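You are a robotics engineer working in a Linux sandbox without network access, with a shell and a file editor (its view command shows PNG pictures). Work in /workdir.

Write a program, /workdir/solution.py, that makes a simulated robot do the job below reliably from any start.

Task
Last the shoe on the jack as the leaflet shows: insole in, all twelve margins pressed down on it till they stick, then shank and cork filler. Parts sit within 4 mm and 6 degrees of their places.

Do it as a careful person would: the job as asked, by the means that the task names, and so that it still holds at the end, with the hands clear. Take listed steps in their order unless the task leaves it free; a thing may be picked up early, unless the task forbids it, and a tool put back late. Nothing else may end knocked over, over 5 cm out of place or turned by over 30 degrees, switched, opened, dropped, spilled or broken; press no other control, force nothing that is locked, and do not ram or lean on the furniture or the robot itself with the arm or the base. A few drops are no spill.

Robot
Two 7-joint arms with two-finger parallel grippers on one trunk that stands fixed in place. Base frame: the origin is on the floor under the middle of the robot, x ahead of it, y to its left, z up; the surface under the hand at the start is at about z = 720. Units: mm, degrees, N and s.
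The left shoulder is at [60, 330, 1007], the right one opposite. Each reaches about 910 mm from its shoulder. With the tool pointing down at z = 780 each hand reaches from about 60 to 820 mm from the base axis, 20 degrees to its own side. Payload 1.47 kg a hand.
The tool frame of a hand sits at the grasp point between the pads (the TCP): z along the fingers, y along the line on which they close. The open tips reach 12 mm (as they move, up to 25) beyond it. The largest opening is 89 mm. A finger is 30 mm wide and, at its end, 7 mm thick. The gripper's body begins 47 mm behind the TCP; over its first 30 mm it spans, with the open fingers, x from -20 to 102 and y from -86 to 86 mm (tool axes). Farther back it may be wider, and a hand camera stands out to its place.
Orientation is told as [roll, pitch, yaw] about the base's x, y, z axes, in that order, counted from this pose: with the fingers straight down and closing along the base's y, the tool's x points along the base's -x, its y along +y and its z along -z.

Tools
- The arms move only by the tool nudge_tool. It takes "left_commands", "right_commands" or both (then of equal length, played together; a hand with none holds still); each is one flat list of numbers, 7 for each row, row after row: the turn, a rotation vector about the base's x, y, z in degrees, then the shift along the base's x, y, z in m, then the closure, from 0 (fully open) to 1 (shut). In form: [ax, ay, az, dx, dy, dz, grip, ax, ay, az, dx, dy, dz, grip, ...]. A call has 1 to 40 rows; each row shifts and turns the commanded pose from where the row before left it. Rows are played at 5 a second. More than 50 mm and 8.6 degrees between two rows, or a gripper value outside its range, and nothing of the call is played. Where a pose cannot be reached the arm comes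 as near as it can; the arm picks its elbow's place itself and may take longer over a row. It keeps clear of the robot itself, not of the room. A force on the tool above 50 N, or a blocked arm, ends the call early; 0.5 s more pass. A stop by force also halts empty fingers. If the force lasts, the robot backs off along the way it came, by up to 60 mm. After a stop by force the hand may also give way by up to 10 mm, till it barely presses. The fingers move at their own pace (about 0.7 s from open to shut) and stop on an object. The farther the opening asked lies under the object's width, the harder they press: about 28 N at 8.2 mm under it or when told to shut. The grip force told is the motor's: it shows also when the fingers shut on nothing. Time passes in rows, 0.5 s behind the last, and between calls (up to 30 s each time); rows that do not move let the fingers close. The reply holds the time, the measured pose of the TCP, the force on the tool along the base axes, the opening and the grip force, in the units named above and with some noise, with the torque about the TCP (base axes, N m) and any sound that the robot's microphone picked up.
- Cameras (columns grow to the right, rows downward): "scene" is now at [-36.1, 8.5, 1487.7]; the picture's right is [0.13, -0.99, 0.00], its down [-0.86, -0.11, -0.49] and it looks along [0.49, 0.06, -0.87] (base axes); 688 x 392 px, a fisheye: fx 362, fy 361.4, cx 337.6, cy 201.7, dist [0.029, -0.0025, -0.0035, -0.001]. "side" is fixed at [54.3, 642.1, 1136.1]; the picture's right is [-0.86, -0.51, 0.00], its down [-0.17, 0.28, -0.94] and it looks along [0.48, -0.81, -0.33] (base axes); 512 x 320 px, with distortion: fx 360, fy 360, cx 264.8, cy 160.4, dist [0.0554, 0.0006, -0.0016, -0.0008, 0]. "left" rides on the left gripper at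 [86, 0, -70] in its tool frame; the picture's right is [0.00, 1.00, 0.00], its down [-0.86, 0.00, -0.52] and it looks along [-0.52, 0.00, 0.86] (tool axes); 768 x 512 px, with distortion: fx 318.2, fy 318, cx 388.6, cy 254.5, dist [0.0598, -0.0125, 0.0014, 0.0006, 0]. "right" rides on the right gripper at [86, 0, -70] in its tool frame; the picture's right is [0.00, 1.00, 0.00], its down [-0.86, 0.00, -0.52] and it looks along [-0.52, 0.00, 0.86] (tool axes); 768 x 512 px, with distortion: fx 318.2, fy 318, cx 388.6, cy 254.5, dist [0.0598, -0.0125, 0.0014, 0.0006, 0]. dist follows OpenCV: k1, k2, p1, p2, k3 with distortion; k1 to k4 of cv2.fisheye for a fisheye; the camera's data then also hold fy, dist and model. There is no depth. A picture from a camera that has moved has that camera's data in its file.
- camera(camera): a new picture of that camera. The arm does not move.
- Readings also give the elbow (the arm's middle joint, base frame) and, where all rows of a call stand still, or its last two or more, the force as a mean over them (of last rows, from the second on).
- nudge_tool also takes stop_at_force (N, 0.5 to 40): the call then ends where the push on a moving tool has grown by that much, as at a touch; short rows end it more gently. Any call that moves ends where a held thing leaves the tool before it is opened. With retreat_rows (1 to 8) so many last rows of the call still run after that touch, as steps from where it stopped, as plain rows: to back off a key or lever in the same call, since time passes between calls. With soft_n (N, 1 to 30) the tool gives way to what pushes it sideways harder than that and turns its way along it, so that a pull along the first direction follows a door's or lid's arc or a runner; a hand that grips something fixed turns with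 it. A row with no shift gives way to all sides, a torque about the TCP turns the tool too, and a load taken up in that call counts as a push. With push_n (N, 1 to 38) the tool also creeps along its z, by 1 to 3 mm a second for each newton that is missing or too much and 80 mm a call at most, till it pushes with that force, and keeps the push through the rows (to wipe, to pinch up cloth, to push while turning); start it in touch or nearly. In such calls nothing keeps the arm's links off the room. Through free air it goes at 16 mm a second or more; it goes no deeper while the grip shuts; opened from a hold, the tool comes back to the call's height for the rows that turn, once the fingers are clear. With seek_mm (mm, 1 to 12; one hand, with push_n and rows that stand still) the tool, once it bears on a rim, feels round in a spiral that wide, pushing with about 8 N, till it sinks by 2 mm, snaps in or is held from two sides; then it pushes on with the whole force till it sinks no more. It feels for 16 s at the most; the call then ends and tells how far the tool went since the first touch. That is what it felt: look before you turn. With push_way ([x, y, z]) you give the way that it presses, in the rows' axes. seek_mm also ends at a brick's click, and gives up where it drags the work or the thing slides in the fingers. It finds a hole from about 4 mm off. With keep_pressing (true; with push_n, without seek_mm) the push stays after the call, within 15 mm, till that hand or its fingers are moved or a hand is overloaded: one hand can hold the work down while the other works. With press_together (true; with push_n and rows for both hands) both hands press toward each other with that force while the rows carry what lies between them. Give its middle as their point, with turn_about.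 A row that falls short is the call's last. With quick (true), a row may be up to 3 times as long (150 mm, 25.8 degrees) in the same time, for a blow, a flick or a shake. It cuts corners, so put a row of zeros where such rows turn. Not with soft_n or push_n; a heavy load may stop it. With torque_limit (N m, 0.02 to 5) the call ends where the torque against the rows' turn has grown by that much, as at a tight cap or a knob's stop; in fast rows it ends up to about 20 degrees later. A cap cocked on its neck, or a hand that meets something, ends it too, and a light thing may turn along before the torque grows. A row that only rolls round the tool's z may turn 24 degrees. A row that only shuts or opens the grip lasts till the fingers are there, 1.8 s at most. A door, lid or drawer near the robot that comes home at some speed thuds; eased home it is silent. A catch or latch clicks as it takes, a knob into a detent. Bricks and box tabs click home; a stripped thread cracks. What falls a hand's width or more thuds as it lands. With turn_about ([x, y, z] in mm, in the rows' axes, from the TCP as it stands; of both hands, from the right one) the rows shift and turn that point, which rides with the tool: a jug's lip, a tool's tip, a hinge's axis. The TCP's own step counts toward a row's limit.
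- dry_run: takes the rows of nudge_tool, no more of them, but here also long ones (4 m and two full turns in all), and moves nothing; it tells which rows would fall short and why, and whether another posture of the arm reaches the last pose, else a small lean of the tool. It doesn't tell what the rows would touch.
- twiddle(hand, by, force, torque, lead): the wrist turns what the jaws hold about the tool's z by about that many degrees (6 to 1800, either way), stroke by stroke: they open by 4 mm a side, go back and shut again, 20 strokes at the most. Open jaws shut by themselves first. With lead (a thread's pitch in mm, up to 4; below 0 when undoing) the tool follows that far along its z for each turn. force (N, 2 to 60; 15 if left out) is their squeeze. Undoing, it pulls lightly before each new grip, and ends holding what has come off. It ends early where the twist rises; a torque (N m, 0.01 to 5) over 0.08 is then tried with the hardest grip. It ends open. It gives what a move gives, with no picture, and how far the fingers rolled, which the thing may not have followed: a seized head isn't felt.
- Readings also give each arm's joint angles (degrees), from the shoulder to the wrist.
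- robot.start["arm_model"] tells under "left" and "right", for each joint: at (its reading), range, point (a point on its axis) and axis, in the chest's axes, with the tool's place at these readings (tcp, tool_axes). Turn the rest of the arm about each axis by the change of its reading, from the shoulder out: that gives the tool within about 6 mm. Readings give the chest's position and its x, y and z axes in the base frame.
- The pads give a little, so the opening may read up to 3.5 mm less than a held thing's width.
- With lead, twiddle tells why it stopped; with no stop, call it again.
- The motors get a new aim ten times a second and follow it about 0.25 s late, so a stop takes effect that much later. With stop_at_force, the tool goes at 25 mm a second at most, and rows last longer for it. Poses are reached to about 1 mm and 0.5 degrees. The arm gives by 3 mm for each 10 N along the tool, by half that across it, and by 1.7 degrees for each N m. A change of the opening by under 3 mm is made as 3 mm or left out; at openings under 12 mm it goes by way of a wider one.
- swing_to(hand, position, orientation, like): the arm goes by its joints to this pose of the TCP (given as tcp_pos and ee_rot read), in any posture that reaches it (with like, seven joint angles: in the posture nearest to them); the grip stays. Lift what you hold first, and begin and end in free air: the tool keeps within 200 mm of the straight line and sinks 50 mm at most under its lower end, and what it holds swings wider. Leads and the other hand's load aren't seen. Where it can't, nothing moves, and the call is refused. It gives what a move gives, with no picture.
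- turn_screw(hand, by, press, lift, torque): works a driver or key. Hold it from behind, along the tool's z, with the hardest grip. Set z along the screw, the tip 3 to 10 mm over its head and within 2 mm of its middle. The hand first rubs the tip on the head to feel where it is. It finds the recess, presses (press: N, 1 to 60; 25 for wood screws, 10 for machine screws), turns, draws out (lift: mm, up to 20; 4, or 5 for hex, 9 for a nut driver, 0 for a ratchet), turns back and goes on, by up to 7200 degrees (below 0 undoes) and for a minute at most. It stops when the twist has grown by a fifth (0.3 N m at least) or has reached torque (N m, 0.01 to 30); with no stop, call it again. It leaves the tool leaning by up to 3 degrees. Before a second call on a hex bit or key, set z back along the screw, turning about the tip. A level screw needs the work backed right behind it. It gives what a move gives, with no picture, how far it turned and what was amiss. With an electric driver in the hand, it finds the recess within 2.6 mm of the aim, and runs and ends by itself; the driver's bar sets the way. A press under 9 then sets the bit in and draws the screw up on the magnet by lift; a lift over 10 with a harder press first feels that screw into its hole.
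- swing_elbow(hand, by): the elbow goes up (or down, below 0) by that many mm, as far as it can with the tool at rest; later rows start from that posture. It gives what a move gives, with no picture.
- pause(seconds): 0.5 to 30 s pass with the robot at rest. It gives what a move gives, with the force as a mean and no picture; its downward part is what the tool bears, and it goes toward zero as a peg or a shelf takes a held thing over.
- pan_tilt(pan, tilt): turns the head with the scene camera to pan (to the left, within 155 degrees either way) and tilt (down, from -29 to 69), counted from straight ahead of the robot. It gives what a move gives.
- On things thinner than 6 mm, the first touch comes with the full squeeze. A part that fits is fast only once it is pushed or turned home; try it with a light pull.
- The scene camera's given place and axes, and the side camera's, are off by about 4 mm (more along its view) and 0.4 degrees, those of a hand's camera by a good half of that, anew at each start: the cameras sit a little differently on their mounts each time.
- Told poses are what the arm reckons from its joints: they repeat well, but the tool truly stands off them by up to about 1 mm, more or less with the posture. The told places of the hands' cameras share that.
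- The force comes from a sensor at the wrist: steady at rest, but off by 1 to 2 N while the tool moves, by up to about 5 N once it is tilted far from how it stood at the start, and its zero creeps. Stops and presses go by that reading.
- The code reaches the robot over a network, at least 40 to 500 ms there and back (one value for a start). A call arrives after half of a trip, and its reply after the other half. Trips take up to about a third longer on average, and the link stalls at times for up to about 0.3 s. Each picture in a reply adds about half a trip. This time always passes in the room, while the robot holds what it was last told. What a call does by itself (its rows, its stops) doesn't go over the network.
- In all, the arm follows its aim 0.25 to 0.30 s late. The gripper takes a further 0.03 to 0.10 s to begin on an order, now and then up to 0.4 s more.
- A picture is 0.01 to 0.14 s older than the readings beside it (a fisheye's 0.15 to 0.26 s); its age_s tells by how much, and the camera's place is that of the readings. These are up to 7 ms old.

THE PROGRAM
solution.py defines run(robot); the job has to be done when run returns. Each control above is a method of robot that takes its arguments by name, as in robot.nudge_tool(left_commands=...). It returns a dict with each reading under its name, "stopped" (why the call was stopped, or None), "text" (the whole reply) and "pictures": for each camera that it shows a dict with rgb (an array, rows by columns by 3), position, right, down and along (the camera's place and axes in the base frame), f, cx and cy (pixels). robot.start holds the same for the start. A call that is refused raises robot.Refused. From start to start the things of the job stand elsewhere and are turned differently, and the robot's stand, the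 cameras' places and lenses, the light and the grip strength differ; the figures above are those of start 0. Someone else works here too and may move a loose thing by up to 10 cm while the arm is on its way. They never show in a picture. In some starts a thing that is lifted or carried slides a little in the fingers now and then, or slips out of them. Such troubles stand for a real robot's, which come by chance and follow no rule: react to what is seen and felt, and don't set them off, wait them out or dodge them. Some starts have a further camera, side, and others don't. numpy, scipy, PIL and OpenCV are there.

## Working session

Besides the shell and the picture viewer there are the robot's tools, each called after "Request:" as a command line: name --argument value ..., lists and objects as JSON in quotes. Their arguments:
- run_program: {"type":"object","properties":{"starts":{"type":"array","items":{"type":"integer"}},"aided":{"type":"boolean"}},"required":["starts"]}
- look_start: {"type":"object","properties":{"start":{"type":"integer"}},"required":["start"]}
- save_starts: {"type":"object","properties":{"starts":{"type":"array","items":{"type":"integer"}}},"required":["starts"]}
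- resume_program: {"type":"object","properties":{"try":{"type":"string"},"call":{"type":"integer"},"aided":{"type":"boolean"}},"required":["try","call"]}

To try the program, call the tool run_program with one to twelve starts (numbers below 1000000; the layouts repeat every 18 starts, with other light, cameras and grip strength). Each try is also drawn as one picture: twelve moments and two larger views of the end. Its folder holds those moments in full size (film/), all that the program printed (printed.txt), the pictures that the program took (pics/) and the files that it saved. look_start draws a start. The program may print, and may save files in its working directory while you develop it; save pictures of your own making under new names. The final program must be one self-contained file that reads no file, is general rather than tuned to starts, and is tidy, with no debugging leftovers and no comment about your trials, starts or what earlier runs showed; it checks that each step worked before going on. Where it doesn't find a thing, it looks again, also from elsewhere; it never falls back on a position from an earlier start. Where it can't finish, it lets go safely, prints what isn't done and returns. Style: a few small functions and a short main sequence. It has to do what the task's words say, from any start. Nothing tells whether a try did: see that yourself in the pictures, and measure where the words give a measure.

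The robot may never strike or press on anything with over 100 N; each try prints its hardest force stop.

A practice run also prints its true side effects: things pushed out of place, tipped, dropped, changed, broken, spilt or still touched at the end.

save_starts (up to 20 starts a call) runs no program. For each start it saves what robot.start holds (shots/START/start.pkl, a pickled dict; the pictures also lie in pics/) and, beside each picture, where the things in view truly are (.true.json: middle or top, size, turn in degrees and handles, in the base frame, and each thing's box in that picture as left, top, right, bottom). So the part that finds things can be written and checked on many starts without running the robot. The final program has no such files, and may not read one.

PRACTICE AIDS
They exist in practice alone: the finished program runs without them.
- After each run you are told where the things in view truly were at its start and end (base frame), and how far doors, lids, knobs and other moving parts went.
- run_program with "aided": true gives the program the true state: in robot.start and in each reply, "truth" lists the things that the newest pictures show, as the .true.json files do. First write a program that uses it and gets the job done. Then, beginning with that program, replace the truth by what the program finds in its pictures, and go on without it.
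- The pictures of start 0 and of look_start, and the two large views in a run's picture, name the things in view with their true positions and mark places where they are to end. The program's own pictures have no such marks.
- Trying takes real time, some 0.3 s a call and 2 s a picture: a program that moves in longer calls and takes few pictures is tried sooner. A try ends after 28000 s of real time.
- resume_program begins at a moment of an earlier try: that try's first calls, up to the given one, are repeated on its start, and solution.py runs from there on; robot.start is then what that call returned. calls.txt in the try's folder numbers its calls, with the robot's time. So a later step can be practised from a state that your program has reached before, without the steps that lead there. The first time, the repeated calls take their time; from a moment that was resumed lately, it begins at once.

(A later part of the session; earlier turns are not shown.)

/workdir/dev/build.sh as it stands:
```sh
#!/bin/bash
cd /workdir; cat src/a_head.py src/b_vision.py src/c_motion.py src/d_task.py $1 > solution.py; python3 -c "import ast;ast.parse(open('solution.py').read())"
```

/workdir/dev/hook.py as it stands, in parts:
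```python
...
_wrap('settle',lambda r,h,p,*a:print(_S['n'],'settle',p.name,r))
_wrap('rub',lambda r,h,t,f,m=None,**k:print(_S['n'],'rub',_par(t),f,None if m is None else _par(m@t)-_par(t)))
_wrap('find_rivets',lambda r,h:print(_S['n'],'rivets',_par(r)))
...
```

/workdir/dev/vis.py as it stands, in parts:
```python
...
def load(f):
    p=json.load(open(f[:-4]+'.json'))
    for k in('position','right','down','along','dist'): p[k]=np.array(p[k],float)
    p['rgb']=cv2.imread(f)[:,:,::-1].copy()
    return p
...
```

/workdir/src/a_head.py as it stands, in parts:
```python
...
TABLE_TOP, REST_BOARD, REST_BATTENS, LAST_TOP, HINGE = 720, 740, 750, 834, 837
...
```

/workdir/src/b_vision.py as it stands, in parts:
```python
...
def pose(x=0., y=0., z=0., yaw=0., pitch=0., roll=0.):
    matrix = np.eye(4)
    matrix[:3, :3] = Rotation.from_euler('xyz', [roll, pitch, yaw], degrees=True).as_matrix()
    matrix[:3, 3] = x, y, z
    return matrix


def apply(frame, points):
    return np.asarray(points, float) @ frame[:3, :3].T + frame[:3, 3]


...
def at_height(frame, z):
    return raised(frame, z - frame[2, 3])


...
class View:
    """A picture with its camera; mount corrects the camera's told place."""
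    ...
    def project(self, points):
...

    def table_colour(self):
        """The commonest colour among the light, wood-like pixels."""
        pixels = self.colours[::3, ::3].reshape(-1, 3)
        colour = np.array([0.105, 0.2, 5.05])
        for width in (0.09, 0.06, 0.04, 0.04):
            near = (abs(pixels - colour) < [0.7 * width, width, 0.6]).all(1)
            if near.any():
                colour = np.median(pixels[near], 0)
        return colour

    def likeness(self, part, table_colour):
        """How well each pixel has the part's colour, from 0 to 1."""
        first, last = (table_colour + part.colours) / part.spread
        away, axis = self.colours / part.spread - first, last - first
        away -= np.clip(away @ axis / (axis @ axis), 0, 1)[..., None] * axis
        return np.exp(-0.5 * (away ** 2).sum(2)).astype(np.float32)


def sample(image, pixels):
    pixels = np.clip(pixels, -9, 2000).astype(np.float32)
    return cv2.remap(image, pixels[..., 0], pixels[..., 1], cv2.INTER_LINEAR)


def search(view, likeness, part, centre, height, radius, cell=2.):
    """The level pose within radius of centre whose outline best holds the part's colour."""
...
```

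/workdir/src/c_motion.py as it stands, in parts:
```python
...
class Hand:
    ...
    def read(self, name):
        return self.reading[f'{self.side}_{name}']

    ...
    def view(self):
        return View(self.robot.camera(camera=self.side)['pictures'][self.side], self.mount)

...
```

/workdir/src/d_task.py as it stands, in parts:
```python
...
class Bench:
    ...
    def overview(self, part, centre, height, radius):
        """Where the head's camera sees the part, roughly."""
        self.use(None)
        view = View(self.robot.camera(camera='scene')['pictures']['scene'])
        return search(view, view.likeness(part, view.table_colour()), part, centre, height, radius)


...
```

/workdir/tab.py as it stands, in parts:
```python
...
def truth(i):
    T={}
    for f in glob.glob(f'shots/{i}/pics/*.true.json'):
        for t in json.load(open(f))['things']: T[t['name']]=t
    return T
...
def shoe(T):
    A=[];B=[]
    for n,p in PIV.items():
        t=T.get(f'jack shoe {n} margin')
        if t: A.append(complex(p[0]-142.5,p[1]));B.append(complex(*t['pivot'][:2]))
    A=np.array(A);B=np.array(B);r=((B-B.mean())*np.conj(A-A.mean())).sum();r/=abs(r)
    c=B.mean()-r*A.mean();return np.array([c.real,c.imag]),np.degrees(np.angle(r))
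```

```bash
cd /workdir && sed -i "s/_wrap('rub',lambda r,h,t,f,m=None,\*\*k:/_wrap('rub',lambda r,h,t,f,m=None,*a,**k:/" dev/hook.py && grep -n "'rub'" dev/hook.py && ls runs | tail -20 && cat runs/024_start408/log.txt | cut -c1-200; echo; cat runs/024_start553/log.txt | cut -c1-200; ls runs/024_start408 runs/024_start408/pics
```

```text
46:_wrap('rub',lambda r,h,t,f,m=None,*a,**k:print(_S['n'],'rub',_par(t),f,None if m is None else _par(m@t)-_par(t)))
021_start6
021_start7
022_start1008
022_start2017
022_start3027
022_start4040
022_start5055
022_start6046
023_start1
023_start10
023_start15
023_start17
023_start3
023_start8
024_start112
024_start203
024_start295
024_start369
024_start408
024_start553
3 search last 834 0.78 [562. -96. -44.]
6 mount [-1.3  0.1  3.1  0.1 -0.2  0.1] 0.94
9 search last 834 0.21 [556. -98. -44.]
14 mount [-1.2 -1.4  1.  -0.   0.1  0.2] 0.88
17 search last 834 0.75 [556. -96. -44.]
20 fit last [556.4 -97.5 834.  -45.2   0.    0. ] share 0.59 
23 search last 834 0.79 [562. -96. -44.]
26 mount [-1.9  0.5  3.8  0.3 -0.3  0.1] 0.94
29 search last 834 0.21 [556. -98. -44.]
34 mount [-0.6 -1.4  0.9  0.   0.   0.1] 0.88
37 search last 834 0.78 [556. -96. -44.]
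40 fit last [556.5 -96.9 834.  -45.3   0.   -0. ] share 0.57 
43 search last 834 0.79 [562. -98. -44.]
46 mount [-1.3 -0.1  3.2  0.2 -0.2 -0. ] 0.93
49 search last 834 0.22 [556. -98. -44.]
54 mount [-0.6 -1.3  0.9  0.1  0.1  0.1] 0.87
57 search last 834 0.77 [556. -96. -44.]
60 fit last [556.7 -96.7 834.  -45.3  -0.    0. ] share 0.60 
63 search last 834 0.78 [562. -96. -44.]
66 mount [-2.6  0.8  3.2  0.4 -0.3  0.1] 0.94
69 search last 834 0.21 [ 556. -100.  -44.]
74 mount [-0.8 -1.3  0.6  0.   0.1  0.1] 0.89
77 search last 834 0.79 [556. -96. -44.]
80 fit last [556.8 -96.8 834.  -45.2  -0.    0. ] share 0.59 
Not done: insole, margins, shank, cork filler (the last was not found)

3 search last 834 0.84 [414. -26.   0.]
6 mount [ 0.1  2.5  1.9 -0.1 -0.2 -0.2] 0.99
9 search last 834 0.7 [412. -26.   0.]
12 fit last [411.9 -25.9 834.   -0.2   0.    0. ] share 0.71 
16 mount [-0.4  0.4 -7.3  0.  -0.1 -0. ] 0.82
19 search last 834 0.81 [412. -26.   0.]
22 fit last [413.7 -25.8 834.   -0.3  -0.    0. ] share 0.75 
22 STATE
24 search insole 753.4 0.78 [373.7  64.2  -4. ]
27 search insole 753.4 0.83 [373.7  64.2  -4. ]
27 fit insole [373.1  63.6 753.1  -2.9  -0.4  -1. ] share 0.97 
27 search insole 723.4 0.62 [391.7  60.2  -4. ]
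27 fit insole [373.1  63.5 752.6  -2.9  -0.5  -1.1] share 0.97 
27 search insole 840.4 0.5 [313.7  74.2  -4. ]
27 fit insole [311.7  73.5 838.   -3.7  -0.2   1. ] share 0.15 
28 grip left [-26.   -4.1  16.1  -3.4   0.    0. ]
  32 t 50.1 left [364.9, 55.3, 777.7] [-19.8, -2.1, -5.8] F [0.2, 0.3, 1.2] w 0.0 row 13 (left hand): touch 
  33 t 52.9 left [365.0, 55.2, 777.4] [-19.8, -2.1, -5.8] F [-0.6, 0.8, 3.7] w 0.0  
  34 t 56.1 left [364.8, 85.2, 777.4] [-19.9, -2.2, -5.8] F [-0.4, -0.3, 3.5] w 0.0  
35 rub [364.7  55.7 779.2  -5.9  -2.  -19.9] 3 [ 0.2 30.   0.   0.   0.   0. ]
35 room insole -20.4 slid True
38 search insole 753.4 0.87 [375.1  87.6  -4. ]
38 fit insole [375.1  87.7 752.5  -3.5  -0.5  -0.9] share 1.00 
38 search insole 723.4 0.64 [395.1  85.6  -4. ]
38 fit insole [375.   87.7 752.   -3.5  -0.7  -1. ] share 1.00 
38 search insole 840.4 0.51 [337.1  89.6 -12. ]
38 fit insole [343.4  89.1 835.7 -11.3   4.2   0.6] share 0.18 
39 grip left [-26.   -4.1  16.1  -3.4   0.    0. ]
  43 t 76.4 left [360.3, 78.1, 777.4] [0.0, -0.1, -6.8] F [-0.1, -0.2, 0.1] w 0.0 row 11 (left hand): touch 
  44 t 79.2 left [360.5, 78.3, 777.3] [0.0, 0.0, -6.8] F [-0.9, 0.0, 3.3] w 0.0  
  45 t 81.2 left [360.6, 88.5, 777.3] [0.4, 0.0, -7.2] F [-0.8, -0.9, 3.3] w 0.0  
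46 rub [360.   78.6 777.5  -6.9   0.    0. ] 3 [ 0.1 10.   0.   0.   0.   0. ]
46 room insole 4.1 slid True
49 search insole 753.4 0.85 [375.1  99.7  -4. ]
49 fit insole [376.   98.7 752.6  -2.9  -0.2  -1. ] share 0.99 
49 search insole 723.4 0.61 [395.1  95.7  -4. ]
49 fit insole [376.   98.7 752.4  -2.9  -0.3  -0.8] share 0.99 
49 search insole 840.4 0.51 [347.1 101.7  -4. ]
49 fit insole [344.5  98.4 837.1  -6.3   7.7  -1.4] share 0.24 
50 grip left [-26.   -4.1  16.1  -3.4   0.    0. ]
50 room insole 14.7 slid False
53 fit insole [374.7  98.5 752.8  -3.1  -0.3   0.1] share 0.82 
57 fit insole [374.7  97.9 772.4  -3.7  -0.3  -0.4] share 0.65 
57 picked insole w 56.2 [ 26.5   5.  -17.4   3.   -0.2  -0.3]
  58 t 105.1 left [347.7, 95.1, 869.9] [-0.1, -0.3, -6.7] F [0.2, -0.3, 0.3] w 46.1 row 4 (left hand): the held thing left the tool; the commanded pose is now the measured one 
60 put insole False place [413.7 -25.8 837.4  -0.3  -0.    0. ]
63 search insole 753.4 0.86 [371.8  97.5  -4. ]
63 fit insole [371.6  97.4 752.5  -3.7  -0.5   0.1] share 0.99 
63 search insole 723.4 0.62 [393.8  93.5  -4. ]
63 fit insole [371.7  97.4 751.8  -3.6  -0.7  -0.2] share 0.99 
63 search insole 840.4 0.51 [327.8 105.5 -12. ]
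63 fit insole [334.2 104.  837.  -11.8   3.    0.1] share 0.19 
64 grip left [-26.   -4.1  16.1  -3.4   0.    0. ]
64 room insole 13.4 slid False
67 fit insole [370.4  97.5 753.1  -3.7  -0.3  -0.1] share 0.82 
71 fit insole [370.6  97.2 772.8  -4.2  -0.3   0.4] share 0.60 
71 picked insole w 56.2 [ 26.4   5.1 -16.5   3.   -0.2   0.4]
  72 t 129.7 left [343.7, 95.7, 887.5] [-0.1, -0.2, -7.2] F [-0.4, -0.2, -0.4] w 46.8 row 5 (left hand): the held thing left the tool; the commanded pose is now the measured one 
74 put insole False place [413.7 -25.8 837.4  -0.3  -0.    0. ]
77 search insole 753.4 0.77 [346.1 136.   -4. ]
77 fit insole [355.8 137.4 732.8  -1.8  -1.8 -14.2] share 0.99 
77 search insole 723.4 0.76 [360.1 138.   -4. ]
77 fit insole [355.8 137.4 731.5  -1.9  -2.1 -13.3] share 0.98 
77 search insole 840.4 0.43 [284.1 134.   -4. ]
77 fit insole [282.  134.2 835.3  -2.1   1.4  -0.3] share 0.12 
78 grip left [-26.   -4.1  16.1  -3.4   0.    0. ]
78 room insole 66.3 slid False
81 fit insole [354.8 137.7 733.8  -1.7  -1.6 -16.6] share 0.78 
  82 t 150.3 left [328.6, 138.5, 753.0] [-16.2, -2.8, -5.1] F [-0.3, 0.6, 1.2] w 62.6 row 13 (left hand): touch 
85 search insole 753.4 0.79 [345.8 139.4  -4. ]
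85 fit insole [355.6 137.2 732.1  -1.8  -2.2 -10.9] share 0.98 
85 search insole 723.4 0.75 [359.8 135.4  -4. ]
85 fit insole [355.6 136.9 731.3  -1.8  -2.3  -9. ] share 0.99 
85 search insole 840.4 0.45 [307.8 149.4   4. ]
85 fit insole [315.9 151.  840.8   7.1  -0.9  -0.6] share 0.13 
86 grip left [-26.   -4.1  16.1  -3.4   0.    0. ]
86 room insole 60.6 slid False
89 fit insole [354.9 137.4 733.7  -1.7  -1.6 -16.2] share 0.79 
  90 t 168.2 left [328.6, 138.3, 754.2] [-14.4, -2.8, -5.0] F [0.3, 0.0, 0.2] w 62.6 row 10 (left hand): touch 
93 search insole 753.4 0.8 [345.6 138.9  -4. ]
93 fit insole [355.7 136.8 731.7  -1.9  -2.1  -9.9] share 0.99 
93 search insole 723.4 0.76 [359.6 134.9  -4. ]
93 fit insole [355.7 136.6 731.   -1.9  -2.3  -8.7] share 0.99 
93 search insole 840.4 0.46 [289.6 146.9  -4. ]
93 fit insole [286.6 145.6 833.6  -2.2   1.1   1.1] share 0.12 
94 grip left [-26.   -4.1  16.1  -3.4   0.    0. ]
94 room insole 59.9 slid False
97 fit insole [354.9 137.6 733.6  -1.7  -1.6 -16.1] share 0.79 
  98 t 185.9 left [327.9, 139.0, 753.1] [-15.2, -2.6, -5.1] F [-0.2, 0.8, 1.0] w 62.6 row 11 (left hand): touch 
101 search insole 753.4 0.8 [347.7 138.6  -4. ]
101 fit insole [355.8 137.5 732.1  -1.9  -1.9 -12. ] share 0.98 
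101 search insole 723.4 0.76 [359.7 136.6  -4. ]
101 fit insole [355.7 137.4 731.3  -1.9  -2.  -10.9] share 0.99 
101 search insole 840.4 0.46 [287.7 146.6  -4. ]
101 fit insole [287.4 146.2 832.9  -2.4   1.3   1.3] share 0.10 
102 grip left [-26.   -4.1  16.1  -3.4   0.    0. ]
102 room insole 63.3 slid False
105 fit insole [354.7 137.7 733.6  -1.7  -1.6 -16.2] share 0.76 
  106 t 203.4 left [329.6, 138.0, 753.5] [-15.3, -2.7, -5.1] F [-0.5, 1.2, 2.9] w 63.4 row 12 (left hand): touch 
109 search insole 753.4 0.79 [345.7 139.4  -4. ]
109 fit insole [355.8 137.  732.   -1.9  -2.1 -10.7] share 0.99 
109 search insole 723.4 0.74 [359.7 135.4  -4. ]
109 fit insole [355.9 136.9 731.4  -1.9  -2.2  -9.8] share 0.99 
109 search insole 840.4 0.45 [309.7 151.4   4. ]
109 fit insole [321.8 151.3 839.1   7.2   1.5  -0.5] share 0.15 
110 grip left [-26.   -4.1  16.1  -3.4   0.    0. ]
110 room insole 61.4 slid False
113 fit insole [354.6 137.8 733.4  -1.7  -1.6 -16.2] share 0.79 
  114 t 221.2 left [329.2, 138.1, 753.2] [-15.5, -2.6, -5.1] F [-0.5, 0.1, 1.6] w 63.4 row 12 (left hand): touch 
117 search insole 753.4 0.8 [345.9 138.9  -4. ]
117 fit insole [355.5 137.2 732.3  -1.9  -2.1 -11.1] share 0.98 
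117 search insole 723.4 0.75 [359.9 136.9  -4. ]
117 fit insole [355.5 137.1 731.5  -1.9  -2.3 -10.1] share 0.98 
117 search insole 840.4 0.45 [307.9 150.9   4. ]
117 fit insole [317.4 151.3 840.1   7.1  -0.4  -0.4] share 0.13 
118 grip left [-26.   -4.1  16.1  -3.4   0.    0. ]
118 room insole 62.1 slid False
121 fit insole [354.9 137.5 733.5  -1.7  -1.7 -16. ] share 0.81 
  122 t 239.4 left [328.9, 139.7, 753.1] [-15.1, -2.7, -5.3] F [0.0, 0.0, -0.1] w 62.6 row 12 (left hand): touch 
125 search insole 753.4 0.8 [345.5 139.1  -4. ]
125 fit insole [355.6 137.1 731.5  -1.9  -2.1  -9.5] share 0.98 
125 search insole 723.4 0.76 [359.5 137.1  -4. ]
125 fit insole [355.6 137.  731.   -1.9  -2.2  -8.5] share 0.97 
125 search insole 840.4 0.45 [287.5 147.1  -4. ]
125 fit insole [285.7 146.2 834.2  -2.3   1.2   1.1] share 0.10 
126 grip left [-26.   -4.1  16.1  -3.4   0.    0. ]
126 room insole 59.9 slid False
129 fit insole [354.9 137.7 733.4  -1.7  -1.6 -16. ] share 0.79 
  130 t 256.6 left [329.9, 137.8, 754.2] [-14.6, -2.7, -5.1] F [0.3, 0.4, 0.0] w 62.6 row 11 (left hand): touch 
Not done: insole, margins, shank, cork filler (the insole could not be picked up)
runs/024_start408:
calls.txt
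film
film.png
fits.pkl
log.txt
pics
printed.txt
solution.py

runs/024_start408/pics:
000_left.json
000_left.png
000_right.json
000_right.png
000_scene.json
000_scene.png
000_side.json
000_side.png
003_scene.json
003_scene.png
006_right.json
006_right.png
010_right.json
010_right.png
016_left.json
016_left.png
019_left.json
019_left.png
022_left.json
022_left.png
026_scene.json
026_scene.png
029_right.json
029_right.png
033_right.json
033_right.png
039_left.json
039_left.png
042_left.json
042_left.png
045_left.json
045_left.png
049_scene.json
049_scene.png
052_right.json
052_right.png
056_right.json
056_right.png
062_left.json
062_left.png
065_left.json
065_left.png
068_left.json
068_left.png
072_scene.json
072_scene.png
075_right.json
075_right.png
079_right.json
079_right.png
085_left.json
085_left.png
088_left.json
088_left.png
091_left.json
091_left.png
094_scene.json
094_scene.png
```

```bash
cd /workdir && cat dev/ov.py dev/mont.py dev/tlib.py dev/drop.py dev/sum.sh
```

```text
exec(open('dev/tlib.py').read())
from mont import mont
def fits(run):
    F=pickle.load(open(f'runs/{run}/fits.pkl','rb'));pics=[f for f in sorted(glob.glob(f'runs/{run}/pics/*.png')) if '/000_' not in f]
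    for f in F: f['file']=pics[f['k']]
    return F
def viewof(f):
    v=View(load(f['file']));v.frame=f['frame'];return v
PARTS={p.name:p for p in(LAST,INSOLE,SHANK,CORK)}
if __name__=='__main__':
    F=fits(sys.argv[1]);ims=[]
    for n in sys.argv[3:]:
        f=[f for f in F if f['pic']<=int(n)][-1];v=viewof(f);im=draw(v,PARTS[f['part']],f['P'])
        for d in PARTS[f['part']].dots:
            q=v.project(apply(f['P'],d[:3]));cv2.drawMarker(im,(int(q[0]+.5),int(q[1]+.5)),(255,0,0),0,7)
        im=cv2.rotate(im,cv2.ROTATE_180);cv2.putText(im,f['file'][-13:],(3,14),0,.5,(0,255,255));ims.append(im)
    mont(ims,cols=2,scale=float(sys.argv[2]))
import cv2,numpy as np,sys
def mont(files,out='/tmp/a.png',cols=2,rot=True,scale=1,gamma=0.75):
    ims=[]
    for f in files:
        i=cv2.imread(f) if isinstance(f,str) else f
        if rot and isinstance(f,str) and ('left' in f or 'right' in f): i=cv2.rotate(i,cv2.ROTATE_180)
        i=(255*(i/255.)**gamma).astype(np.uint8)
        if scale!=1: i=cv2.resize(i,None,fx=scale,fy=scale,interpolation=cv2.INTER_AREA if scale<1 else cv2.INTER_CUBIC)
        if isinstance(f,str): cv2.putText(i,f.split('/')[-1][:-4],(3,14),0,0.5,(0,255,255),1)
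        ims.append(i)
    H=max(i.shape[0] for i in ims);W=max(i.shape[1] for i in ims)
    ims=[np.pad(i,((0,H-i.shape[0]),(0,W-i.shape[1]),(0,0))) for i in ims]
    while len(ims)%cols: ims.append(np.zeros_like(ims[0]))
    cv2.imwrite(out,np.vstack([np.hstack(ims[k:k+cols]) for k in range(0,len(ims),cols)]))
if __name__=='__main__':
    mont(sys.argv[4:],sys.argv[1],int(sys.argv[2]),scale=float(sys.argv[3]))
import os,sys,time,pickle,glob,json;sys.path.insert(0,'dev');sys.path.insert(0,'.')
from vis import load;from tab import truth,shoe
exec(open('src/a_head.py').read()+open('src/b_vision.py').read())
np.set_printoptions(precision=2,suppress=True,linewidth=170)
NAME={'insole':'riveted insole board','shank':'wooden shank','cork filler':'cork filler'}
def par(M): return np.r_[M[:3,3],Rotation.from_matrix(M[:3,:3]).as_euler('xyz',degrees=True)[::-1]]
def handpose(r,h): return pose(*r[h+'_tcp_pos'],*r[h+'_ee_rot'][::-1])
def draw(v,part,P,im=None):
    im=np.ascontiguousarray(v.picture['rgb'][:,:,::-1]) if im is None else im
    for q in v.project(apply(P,rim(part.outline)[0])): cv2.circle(im,(int(q[0]*16),int(q[1]*16)),12,(0,0,255),-1,cv2.LINE_AA,4)
    return im

# ---- simulated drops
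_put0=put;_rng=[None];_left={'insole':1,'shank':2,'cork filler':2}
def put(hand,part,held,place):
    if _rng[0] is None: _rng[0]=np.random.default_rng(int(abs(sum(hand.robot.start['left_joint angles']))*10)+SEED)
    if _left[part.name]>0 and hand.frame()[2,3]<830:
        _left[part.name]-=1
        over=raised(hand.shoe@place@np.linalg.inv(held),36+12*(part is INSOLE));up=at_height(hand.frame(),over[2,3])
        A,B,C=(hand.coordinates(f) for f in(hand.frame(),up,over));l1=np.linalg.norm((B-A)[:3]);l2=np.linalg.norm((C-B)[:3]);s=_rng[0].uniform(0.15,1)*(l1+l2)
        if s<l1: hand.move(pose(*A+(B-A)*s/l1),step=25)
        else: hand.move(up,pose(*B+(C-B)*(s-l1)/l2),step=25)
        hand.grip(hand.opening+22);hand.move(rest=5);hand.let_go();hand.view()
        t=_S['all'].get(_NAME[part.name]);print(_S['n'],'DROP',part.name,'at',_par(relative(hand.frame(),hand.shoe))[:2],'h',min(s,l1).round(),'->',_par(relative(pose(*t['centre'],t['yaw']),pose(*hand.shoe[:2,3],0,heading(hand.shoe))))[:4],'tilt',t['tilt'],t['foot_top_z'])
        return False
    return _put0(hand,part,held,place)
#!/bin/bash
# summary of the last run_program call (or run prefix $1)
cd /workdir; p=${1:-$(ls runs | tail -1 | cut -c1-3)}
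for d in $(ls -d runs/${p}_* | sort -t't' -k3 -n); do echo "$(basename $d) picks $(grep -c ' picked ' $d/log.txt) grips $(grep -c ' grip ' $d/log.txt) room $(grep -h ' room ' $d/log.txt | awk '$NF=="True"{printf "%s ",$3}') fix $(grep -c ' rub .* 2.5 ' $d/log.txt) short $(grep -c SHORT $d/log.txt) lost $(grep -c 'left the tool' $d/log.txt) $(grep -h 'END\|Not done' $d/log.txt | tr '\n' ' ') $(grep -h Error $d/printed.txt)"; done
```

```bash
cd /workdir && python3 dev/mont.py /tmp/a.png 2 0.8 runs/024_start408/pics/006_right.png runs/024_start408/pics/010_right.png runs/024_start408/pics/016_left.png runs/024_start408/pics/019_left.png
```

```text
(no output)
```

View /tmp/a.png

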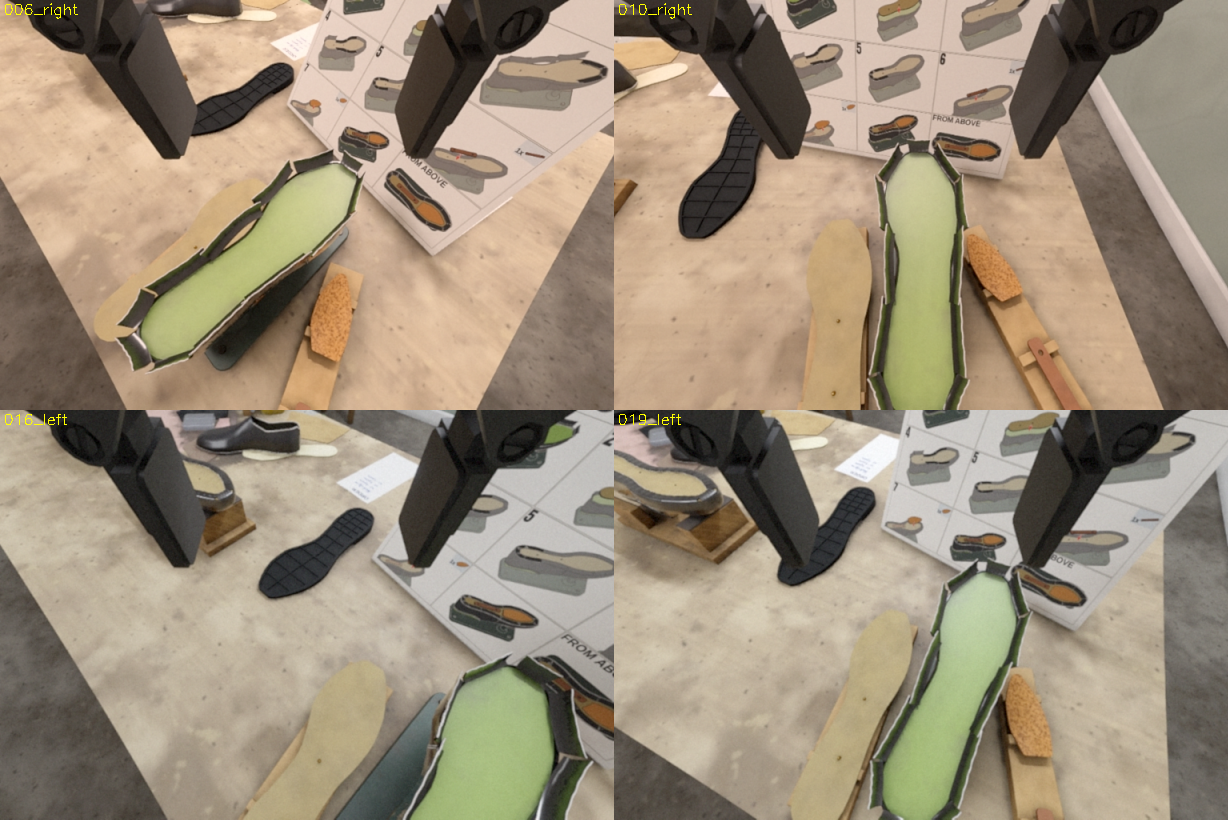

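```bash
cd /workdir && cat > /tmp/t.py <<'E'
exec(open('dev/tlib.py').read())
for f in ['006_right','010_right','016_left','019_left','003_scene']:
    v=View(load(f'runs/024_start408/pics/{f}.png'));print(f,v.table_colour())
v=View(load('runs/024_start408/pics/010_right.png'))
H,W=v.rgb.shape[:2]
def at(x,y): # rotated mont coords
    x=(x-614)/.8;y=y/.8
    return v.colours[int(H-1-y)-2:int(H-1-y)+3,int(W-1-x)-2:int(W-1-x)+3].mean((0,1))
for n,p in dict(table=(700,300),table2=(1080,230),leaf=(960,50),leaf2=(870,110),last1=(915,190),last2=(915,280),last3=(915,380),insole=(835,280),cork=(995,265),shank=(1050,375),board=(1020,320),floor=(1180,300)).items(): print(n,at(*p))
E
python3 /tmp/t.py
```

```text
006_right [0.14 0.09 5.27]
010_right [0.05 0.13 4.87]
016_left [0.09 0.15 5.11]
019_left [0.09 0.16 5.13]
003_scene [0.13 0.18 5.18]
table [0.21 0.23 5.11]
table2 [0.21 0.24 5.09]
leaf [0.13 0.09 5.22]
leaf2 [0.14 0.09 5.24]
last1 [0.02 0.33 5.28]
last2 [-0.02  0.49  5.15]
last3 [-0.04  0.62  5.13]
insole [0.22 0.4  5.02]
cork [0.48 0.66 4.74]
shank [0.53 0.42 4.59]
board [0.31 0.45 4.96]
floor [0.18 0.15 4.37]
```

```bash
cd /workdir && cat tab.py | head -40; cat dev/vis.py | head -20; cat dev/t_search.py; ls shots | head -50 | tr '\n' ' '; ls shots/0 shots/0/pics 2>/dev/null
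```

```text
import json,glob,numpy as np,pickle
def truth(i):
    T={}
    for f in glob.glob(f'shots/{i}/pics/*.true.json'):
        for t in json.load(open(f))['things']: T[t['name']]=t
    return T
if __name__=='__main__':
  for i in range(12,18):
    T=truth(i)
    s=pickle.load(open(f'shots/{i}/start.pkl','rb'))
    h=np.array(T['jack shoe heel back margin']['pivot']);ax=T['jack shoe heel back margin']['axis']
    print(i,'heel',h,ax,*[(n[:6],T[n]['centre'],T[n]['yaw']) for n in ['riveted insole board','wooden shank','cork filler'] if n in T],len(T), list(s['pictures']))
  print(truth(2)['filler rest'],truth(2)['wooden shank'],truth(2)['cork filler'])
  for k,v in truth(7).items(): print(k,v)
PIV={'heel back':(0,0),'inner heel corner':(16,28),'outer heel corner':(16,-27),'inner quarter':(59,31),'outer quarter':(59,-33),'inner waist':(123,29),'outer waist':(123,-36),'inner ball':(193,44),'outer ball':(194,-45),'inner toe':(254,36),'outer toe':(254,-30),'toe tip':(285,3)}
def shoe(T):
    A=[];B=[]
    for n,p in PIV.items():
        t=T.get(f'jack shoe {n} margin')
        if t: A.append(complex(p[0]-142.5,p[1]));B.append(complex(*t['pivot'][:2]))
    A=np.array(A);B=np.array(B);r=((B-B.mean())*np.conj(A-A.mean())).sum();r/=abs(r)
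    c=B.mean()-r*A.mean();return np.array([c.real,c.imag]),np.degrees(np.angle(r))
import cv2,numpy as np,json
def load(f):
    p=json.load(open(f[:-4]+'.json'))
    for k in('position','right','down','along','dist'): p[k]=np.array(p[k],float)
    p['rgb']=cv2.imread(f)[:,:,::-1].copy()
    return p
def project(p,X):
    d=np.asarray(X,float)-p['position']
    z=np.maximum(d@p['along'],1e-3);x=d@p['right']/z;y=d@p['down']/z
    k=p['dist']
    if p['model']=='fisheye':
        r=np.maximum(np.hypot(x,y),1e-9);t=np.arctan(r);t2=t*t
        s=t*(1+t2*(k[0]+t2*(k[1]+t2*(k[2]+t2*k[3]))))/r
        x,y=x*s,y*s
    else:
        r2=np.minimum(x*x+y*y,3.);s=1+r2*(k[0]+r2*(k[1]+r2*k[4]))
        x,y=x*s+2*k[2]*x*y+k[3]*(r2+2*x*x),y*s+k[2]*(r2+2*y*y)+2*k[3]*x*y
    return np.stack([p['cx']+p['f']*x,p['cy']+p['fy']*y],-1)
def ortho(p,c,yaw,z,L,W,res):
    """columns along the local x, rows down = -local y"""
import sys,time;sys.path.insert(0,'dev');sys.path.insert(0,'.')
from vis import load;from tab import truth,shoe
exec(open('src/a_head.py').read()+open('src/b_vision.py').read())
NAME={'insole':'riveted insole board','shank':'wooden shank','cork filler':'cork filler'}
cams=sys.argv[1].split(',')
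for cam in cams:
  R={}
  for i in range(int(sys.argv[2]),int(sys.argv[3])):
    T=truth(i);c,yaw=shoe(T)
    v=View(load(f'shots/{i}/pics/000_{cam}.png'));tb=v.table_colour()
    for part,z in((LAST,834),(INSOLE,753.5),(SHANK,754),(CORK,754)):
        tc,ty=(c,yaw) if part is LAST else (T[NAME[part.name]]['centre'][:2],T[NAME[part.name]]['yaw'])
        like=v.likeness(part,tb)
        s,P=search(v,like,part,(500,0) if part is LAST else c,z,400 if part is LAST else 330,3. if part.outline is SOLE else 2.)
        e=np.linalg.norm(P[:2,3]-tc);m=180 if part is SHANK else 360;dy=(heading(P)-ty+m/2)%m-m/2
        R.setdefault(part.name,[]).append((i,round(s,2),round(e),round(dy)))
  for k,r in R.items():
    ok=[a for a in r if a[2]<20 and abs(a[3])<12]
    print(cam,k,len(ok),'score',np.percentile([a[1] for a in ok],[0,20,50,100]),'maxerr',max(a[2] for a in ok),'bad',[a for a in r if a not in ok])
0 1 10 11 12 13 14 15 16 17 18 19 2 20 21 22 23 24 25 26 27 28 29 3 30 31 32 33 34 35 36 37 4 5 6 7 8 9 shots/0:
pics
start.pkl

shots/0/pics:
000_left.json
000_left.png
000_left.true.json
000_right.json
000_right.png
000_right.true.json
000_scene.json
000_scene.png
000_scene.true.json
000_side.json
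000_side.png
000_side.true.json
```

```bash
cd /workdir && python3 - <<'E'
import re
s=open('src/b_vision.py').read()
old=s[s.index('    def table_colour(self):'):s.index('    def likeness(self, part, table_colour):')]
new='''    def table_colour(self, shoe):
        """The commonest light colour where the table lies on the near side of the leaflet."""
        grid = np.mgrid[-260:120:10, -300:301:10, :1].reshape(1, 3, -1).transpose(0, 2, 1)
        colours = sample(self.colours, self.project(apply(at_height(shoe, TABLE_TOP), grid)))[0]
        colours = colours[colours[:, 2] > 4.3]
        near = (abs(colours[:, None] - colours) < [0.02, 0.035, 0.4]).all(2)
        return np.median(colours[near[(near.sum(1) * np.exp(2 * colours[:, 2])).argmax()]], 0)

'''
open('src/b_vision_old.py','w').write(s)
open('src/b_vision.py','w').write(s.replace(old,new))
E
cat > /tmp/t.py <<'E'
exec(open('dev/tlib.py').read())
def old(self):
        pixels = self.colours[::3, ::3].reshape(-1, 3)
        colour = np.array([0.105, 0.2, 5.05])
        for width in (0.09, 0.06, 0.04, 0.04):
            near = (abs(pixels - colour) < [0.7 * width, width, 0.6]).all(1)
            if near.any():
                colour = np.median(pixels[near], 0)
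        return colour
A={}
for d in sorted(glob.glob('runs/0[12]*')):
    st=int(d.split('start')[1]);c,yaw=shoe(truth(st%18));S=pose(*c,834,yaw)
    if int(d[5:8])<15: continue
    for cam in('left','right','scene'):
        f=sorted(glob.glob(f'{d}/pics/*_{cam}.png'))
        if len(f)<2: continue
        v=View(load(f[1]));a=old(v);b=v.table_colour(S if cam!='scene' else pose(500,0));A[(st,cam)]=b
        if (abs(a-b)>[.02,.03,.25]).any(): print(d,cam,a,b)
for i in range(38):
    v=View(load(f'shots/{i}/pics/000_scene.png'));a=old(v);b=v.table_colour(pose(500,0));A[(i,'scene')]=b
    if (abs(a-b)>[.02,.03,.25]).any(): print(i,'scene',a,b)
B=np.array(list(A.values()));print(len(B),np.percentile(B,[0,5,50,95,100],axis=0))
E
rm src/b_vision_old.py; python3 /tmp/t.py
```

```text
runs/024_start408 right [0.14 0.09 5.27] [0.2  0.23 5.16]
110 [[0.01 0.07 4.83]
 [0.07 0.1  4.92]
 [0.1  0.17 5.08]
 [0.14 0.23 5.26]
 [0.2  0.25 5.35]]
```

```bash
cd /workdir && python3 - <<'E'
s=open('src/b_vision.py').read()
s=s.replace("""        grid = np.mgrid[-260:120:10, -300:301:10, :1].reshape(1, 3, -1).transpose(0, 2, 1)
        colours = sample(self.colours, self.project(apply(at_height(shoe, TABLE_TOP), grid)))[0]
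        colours = colours[colours[:, 2] > 4.3]
""","""        grid = np.mgrid[-260:120:12, -300:301:12, :1].T[0]
        colours = sample(self.colours, self.project(apply(at_height(shoe, TABLE_TOP), grid))).reshape(-1, 3)
""")
open('src/b_vision.py','w').write(s)
s=open('src/c_motion.py').read()
s=s.replace("view.table_colour()","view.table_colour(shoe)")
open('src/c_motion.py','w').write(s)
s=open('src/d_task.py').read()
s=s.replace("""        return search(view, view.likeness(part, view.table_colour()), part, centre, height, radius)""","""        likeness = view.likeness(part, view.table_colour(pose(500, 0)))
        return search(view, likeness, part, centre, height, radius)""")
open('src/d_task.py','w').write(s)
E
python3 /tmp/t.py; bash dev/build.sh dev/hook.py; python3 -c "
from tab import truth
for k,v in truth(13).items():
    if 'margin' not in k: print(k,{a:b for a,b in v.items() if a not in('name','box')})"
```

```text
runs/024_start408 right [0.14 0.09 5.27] [0.2  0.23 5.15]
110 [[0.01 0.07 4.84]
 [0.07 0.1  4.93]
 [0.1  0.16 5.07]
 [0.14 0.23 5.26]
 [0.2  0.24 5.35]]
riveted insole board {'centre': [372.0, 64.0, 754.0], 'size': [282.0, 87.0, 8.0], 'yaw': -3.0, 'tilt': 0, 'foot_top_z': [750.0, 757.0]}
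wooden shank {'centre': [262.0, -201.0, 752.0], 'size': [100.0, 16.0, 4.0], 'yaw': -6.0, 'tilt': 0, 'foot_top_z': [750.0, 754.0]}
cork filler {'centre': [408.0, -217.0, 752.0], 'size': [98.0, 48.0, 4.0], 'yaw': -6.0, 'tilt': 0, 'foot_top_z': [750.0, 754.0]}
lasting leaflet {'centre': [738.0, 17.0, 853.0], 'size': [420.0, 193.0, 265.0], 'yaw': -89.0, 'tilt': 0, 'foot_top_z': [720.0, 985.0]}
```

Request:
run_program --starts '[553]' --aided true

```text
start 553: the program ran to its end; ended at 401 s after 234 calls; force stops 0; side effects: none; picture: runs/025_start553/film.png
truly, at the start (base frame, mm): riveted insole board middle [372.0, 64.0, 754.0], turned -3.0 degrees; wooden shank middle [262.0, -201.0, 752.0], turned -6.0 degrees; cork filler middle [408.0, -217.0, 752.0], turned -6.0 degrees; jack shoe inner ball margin middle [462.0, 22.0, 849.0], turned to 102.0 degrees (shut 0.0, open 102.0); jack shoe inner toe margin middle [525.0, 14.0, 847.0], turned to 102.0 degrees (shut 0.0, open 102.0); jack shoe inner waist margin middle [393.0, 7.0, 848.0], turned to 102.0 degrees (shut 0.0, open 102.0); jack shoe outer ball margin middle [464.0, -74.0, 848.0], turned to 102.0 degrees (shut 0.0, open 102.0); jack shoe outer toe margin middle [525.0, -59.0, 847.0], turned to 102.0 degrees (shut 0.0, open 102.0); jack shoe toe tip margin middle [558.0, -22.0, 846.0], turned to 102.0 degrees (shut 0.0, open 102.0); jack shoe outer waist margin middle [393.0, -65.0, 847.0], turned to 102.0 degrees (shut 0.0, open 102.0); jack shoe inner quarter margin middle [329.0, 9.0, 847.0], turned to 102.0 degrees (shut 0.0, open 102.0); jack shoe outer quarter margin middle [328.0, -61.0, 846.0], turned to 102.0 degrees (shut 0.0, open 102.0); jack shoe inner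 heel corner margin middle [284.0, 6.0, 847.0], turned to 102.0 degrees (shut 0.0, open 102.0); jack shoe outer heel corner margin middle [284.0, -55.0, 847.0], turned to 102.0 degrees (shut 0.0, open 102.0); jack shoe heel back margin middle [266.0, -25.0, 847.0], turned to 102.0 degrees (shut 0.0, open 102.0); insole rest middle [372.0, 64.0, 735.0], turned -3.0 degrees
truly, at the end (base frame, mm): riveted insole board middle [414.0, -26.0, 838.0], turned 0.0 degrees; wooden shank middle [377.0, -29.0, 839.0], turned 0.0 degrees; cork filler middle [486.0, -27.0, 839.0], turned 0.0 degrees; filler rest middle [342.0, -210.0, 735.0], turned -6.0 degrees; jack shoe outer quarter margin middle [329.0, -49.0, 839.0], turned to 0.5 degrees (shut 0.0, open 102.0); jack shoe outer waist margin middle [394.0, -52.0, 839.0], turned to 0.5 degrees (shut 0.0, open 102.0); jack shoe outer heel corner margin middle [291.0, -43.0, 839.0], turned to 0.5 degrees (shut 0.0, open 102.0); jack shoe outer ball margin middle [464.0, -60.0, 839.0], turned to 0.5 degrees (shut 0.0, open 102.0); jack shoe heel back margin middle [280.0, -25.0, 839.0], turned to 0.5 degrees (shut 0.0, open 102.0); lasted black shoe middle [515.0, 590.0, 786.0], turned -90.0 degrees; jack shoe inner heel corner margin middle [291.0, -7.0, 839.0], turned to 0.5 degrees (shut 0.0, open 102.0); jack shoe inner quarter margin middle [328.0, -4.0, 839.0], turned to 0.5 degrees (shut 0.0, open 102.0); jack shoe inner waist margin middle [394.0, -7.0, 839.0], turned to 0.5 degrees (shut 0.0, open 102.0); jack shoe outer toe margin middle [520.0, -47.0, 839.0], turned to 0.5 degrees (shut 0.0, open 102.0); jack shoe inner ball margin middle [465.0, 7.0, 839.0], turned to 0.5 degrees (shut 0.0, open 102.0); soling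 cradle middle [515.0, 590.0, 754.0], turned -90.0 degrees
truly, parts that move: jack shoe inner ball margin turns from 0 (shut) to 102 (open) degrees: 102 at the start, -0 to 102 on the way, 0.5 at the end; jack shoe inner toe margin turns from 0 (shut) to 102 (open) degrees: 102 at the start, -0 to 102 on the way, 0.5 at the end; jack shoe inner waist margin turns from 0 (shut) to 102 (open) degrees: 102 at the start, -0 to 109.3 on the way, 0.5 at the end; jack shoe outer ball margin turns from 0 (shut) to 102 (open) degrees: 102 at the start, -0 to 102 on the way, 0.5 at the end; jack shoe outer toe margin turns from 0 (shut) to 102 (open) degrees: 102 at the start, -0 to 102 on the way, 0.5 at the end; jack shoe toe tip margin turns from 0 (shut) to 102 (open) degrees: 102 at the start, -0 to 102 on the way, 0.5 at the end; jack shoe outer waist margin turns from 0 (shut) to 102 (open) degrees: 102 at the start, -0 to 106.1 on the way, 0.5 at the end; jack shoe inner quarter margin turns from 0 (shut) to 102 (open) degrees: 102 at the start, -0 to 102 on the way, 0.5 at the end
[]
```

```bash
cd /workdir && grep -v 'search\| fit ' runs/025_start553/log.txt | cut -c1-170 | head -40; cat runs/024_start553/printed.txt | tail -5; grep -n -B3 -A3 'left the tool' runs/022_start2017/log.txt | cut -c1-190
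```

```text
6 mount [-0.4  2.4  2.  -0.2 -0.1 -0.2] 0.99
16 mount [-0.1  0.2 -7.1  0.  -0.  -0.1] 0.83
22 STATE
28 grip left [-26.   -4.1  16.1  -3.4   0.    0. ]
  32 t 49.0 left [365.4, 56.4, 777.8] [-19.7, -2.1, -5.9] F [0.0, 0.6, 1.0] w 0.0 row 10 (left hand): touch 
  33 t 51.8 left [365.5, 56.3, 777.5] [-19.7, -2.0, -5.9] F [-0.8, 1.0, 4.0] w 0.0  
  34 t 55.3 left [365.2, 86.2, 777.3] [-19.9, -2.1, -5.9] F [-0.7, 0.2, 4.7] w 0.0  
35 rub [365.2  55.9 779.1  -5.9  -2.1 -19.9] 3 [ 0.1 30.   0.   0.   0.   0. ]
35 room insole -20.4 slid True
39 grip left [-26.   -4.1  16.1  -3.4   0.    0. ]
  43 t 74.9 left [360.1, 79.5, 777.5] [0.1, 0.0, -7.4] F [-0.4, 0.1, 0.5] w 0.0 row 10 (left hand): touch 
  44 t 77.7 left [360.4, 79.5, 777.4] [0.0, 0.1, -7.4] F [-2.1, 1.1, 6.5] w 0.0  
  45 t 79.7 left [360.8, 88.3, 777.1] [-0.1, 0.0, -7.4] F [-0.2, -1.5, 2.8] w 0.0  
46 rub [360.5  80.1 777.4  -7.3   0.    0. ] 3 [0. 9. 0. 0. 0. 0.]
46 room insole 5.3 slid True
50 grip left [-26.   -4.1  16.1  -3.4   0.    0. ]
50 room insole 15.9 slid False
57 picked insole w 56.2 [ 25.9   5.4 -16.1   2.5  -0.2   0.3]
  62 t 110.7 left [387.5, -30.2, 875.4] [0.1, 0.1, -2.4] F [-0.1, -0.5, 0.5] w 56.2 row 10 (left hand): touch 
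64 put insole True place [413.6 -25.3 837.4  -0.2  -0.    0. ]
67 settle insole True
67 STATE
93 standing [] {'toe tip': 0.5, 'outer toe': 0.5, 'inner toe': 0.5}
116 standing [] {'inner ball': 0.5, 'outer ball': 0.5, 'inner waist': 0.5, 'outer waist': 0.5}
170 standing [] {'outer quarter': 0.5, 'inner quarter': 0.5, 'outer heel corner': 0.5, 'inner heel corner': 0.5, 'heel back': 0.5}
170 STATE
173 rivets [ 0.7 -0.8  3.4  0.3  0.   0. ]
182 grip left [ 0.   0.  20.8  0.   0.   0. ]
182 room shank 89.9 slid False
189 picked shank w 15.8 [ -1.7   0.3 -19.   -0.4  -0.1  -0.8]
  194 t 326.5 left [379.2, -29.3, 864.9] [1.2, 0.6, 0.2] F [0.2, 0.3, 0.0] w 15.8 row 15 (left hand): touch 
196 put shank True place [377.3 -28.9 841.4   0.1  -0.    0. ]
  199 t 337.8 left [376.6, -29.0, 865.4] [-0.1, -0.4, 0.2] F [-0.2, -0.1, 0.3] w 0.0 row 11 (left hand): touch 
  200 t 340.6 left [377.0, -29.4, 865.3] [-0.1, -0.3, 0.1] F [-0.6, 1.3, 4.4] w 0.0  
201 rub [377.3 -28.9 866.4   0.2   0.    0. ] 4 None
204 settle shank True
204 STATE
210 grip right [-7.   0.  18.5  2.6  0.   0. ]
210 room cork filler 80.6 slid False
217 picked cork filler w 47.2 [  7.2  -1.  -18.4  -2.6   0.4  -0.5]
['Not done: insole, margins, shank, cork filler (the insole could not be picked up)\n']
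36-131 fit shank [ 320.9 -201.   774.4   15.7    0.2   -0.9] share 0.86 
37-131 picked shank w 15.9 [  0.2  -0.4 -21.6  -0.    0.1  -1. ]
38-133 fit shank [375.8 -27.1 903.1   0.8   0.2  -0.5] share 0.84 
39:  134 t 208.0 right [376.6, -28.9, 882.7] [1.4, -0.5, 0.3] F [-0.1, 0.1, -0.2] w 7.0 row 11 (right hand): the held thing left the tool; the commanded pose is now the measured one 
40-136 put shank False place [376.2 -27.9 841.4   0.5   0.    0. ]
41-139 search shank 754 0.62 [392.3 -14.6   4. ]
42-139 fit shank [387.1 -17.4 785.    4.1  -1.2   0.3] share 0.71 
```

```bash
cd /workdir && python3 - <<'E'
from tab import *
seen={}
for i in range(18):
    T=truth(i);c,y=shoe(T);r=np.exp(-1j*np.radians(y));o=[]
    for k,v in T.items():
        if 'margin' not in k: seen[k]=v['size']
    for n in('riveted insole board','wooden shank','cork filler'):
        q=(complex(*T[n]['centre'][:2])-complex(*c))*r;o.append('(%4.0f %4.0f %4.0f)'%(q.real,q.imag,(T[n]['yaw']-y+180)%360-180))
    print(i,c.round(),round(y),*o)
print(seen)
E
sed -n 20,36p dev/vis.py; python3 dev/mont.py /tmp/a.png 2 1.0 runs/024_start553/pics/000_side.png runs/024_start553/pics/000_scene.png $(ls runs/024_start553/pics/*left.png | tail -2)
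```

```text
0 [462. -25.] 0 ( -46  156  -17) ( -70 -160   19) (  68 -112   19)
1 [412. -25.] 0 (  16  148   16) ( -92 -175   16) (  50 -136   16)
2 [412. -75.] 0 ( -36  193   16) (-104 -113    0) (  44 -114    0)
3 [412. -75.] 0 ( -24  198  -12) ( -22 -133  -20) ( 114 -185  -20)
4 [562.  25.] 0 ( -66  115   27) ( -33 -101  -21) ( 104 -154  -21)
5 [462.  75.] 0 (   4  149  -22) (-139  -69  -28) ( -10 -138  -28)
6 [412. -25.] 0 (   4  164  -27) ( -62 -127    4) (  84 -116    4)
7 [627. -27.] -45 ( -21  168   15) ( -55 -160   29) (  74  -90   29)
8 [512. -25.] 0 ( -54  193  -10) ( -98 -125  -25) (  34 -188  -25)
9 [562.  25.] 0 (  29  130  -25) ( -51 -104  -33) (  73 -185  -33)
10 [462.  25.] 0 ( -25  152   14) ( -67 -149  -19) (  71 -198  -19)
11 [412.  25.] 0 ( -64  177  -26) ( -79  -96  -31) (  47 -172  -31)
12 [556. -97.] -45 ( -60  102    7) (-123 -153   23) (  12  -96   23)
13 [412. -25.] 0 ( -40   89   -3) (-150 -176   -6) (  -4 -192   -6)
14 [462. -75.] 0 (  -6  118   -7) ( -98 -103  -26) (  34 -169  -26)
15 [462. -75.] 0 ( -46  207    7) ( -66  -97  -16) (  76 -139  -16)
16 [512. -25.] 0 (   4  185   16) ( -84 -121  -24) (  50 -181  -24)
17 [ 462. -125.] 0 ( -18  178   -6) (-132 -193   14) (  10 -158   14)
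{'riveted insole board': [282.0, 87.0, 8.0], 'wooden shank': [100.0, 16.0, 4.0], 'cork filler': [98.0, 48.0, 4.0], 'insole rest': [260.0, 70.0, 30.0], 'filler rest': [260.0, 50.0, 30.0], 'lasting leaflet': [420.0, 193.0, 265.0]}
    """columns along the local x, rows down = -local y"""
    u=np.arange(-L/2,L/2+1e-6,res);v=-np.arange(-W/2,W/2+1e-6,res)
    U,V=np.meshgrid(u,v);a=np.radians(yaw)
    X=np.stack([c[0]+U*np.cos(a)-V*np.sin(a),c[1]+U*np.sin(a)+V*np.cos(a),np.full_like(U,z)],-1)
    q=project(p,X).astype(np.float32)
    return cv2.remap(p['rgb'],q[...,0],q[...,1],cv2.INTER_CUBIC)
def grid(im,L,W,res,step=10,gamma=0.7):
    im=(255*(im[:,:,::-1]/255.)**gamma).astype(np.uint8).copy()
    for u in np.arange(-(L//2//step)*step,L/2+1,step):
        for v in np.arange(-(W//2//step)*step,W/2+1,step):
            cv2.circle(im,(int(round((u+L/2)/res)),int(round((W/2-v)/res))),2 if (u%50==0 and v%50==0) else 1,(0,0,255) if (u==0 or v==0) else (255,0,0),-1)
    return im
def plane(p,o,e1,e2,L,W,res):
    u=np.arange(-L/2,L/2+1e-6,res);v=-np.arange(-W/2,W/2+1e-6,res)
    U,V=np.meshgrid(u,v);X=np.array(o)+U[...,None]*np.array(e1)+V[...,None]*np.array(e2)
    q=project(p,X).astype(np.float32)
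    return cv2.remap(p['rgb'],q[...,0],q[...,1],cv2.INTER_CUBIC)
```

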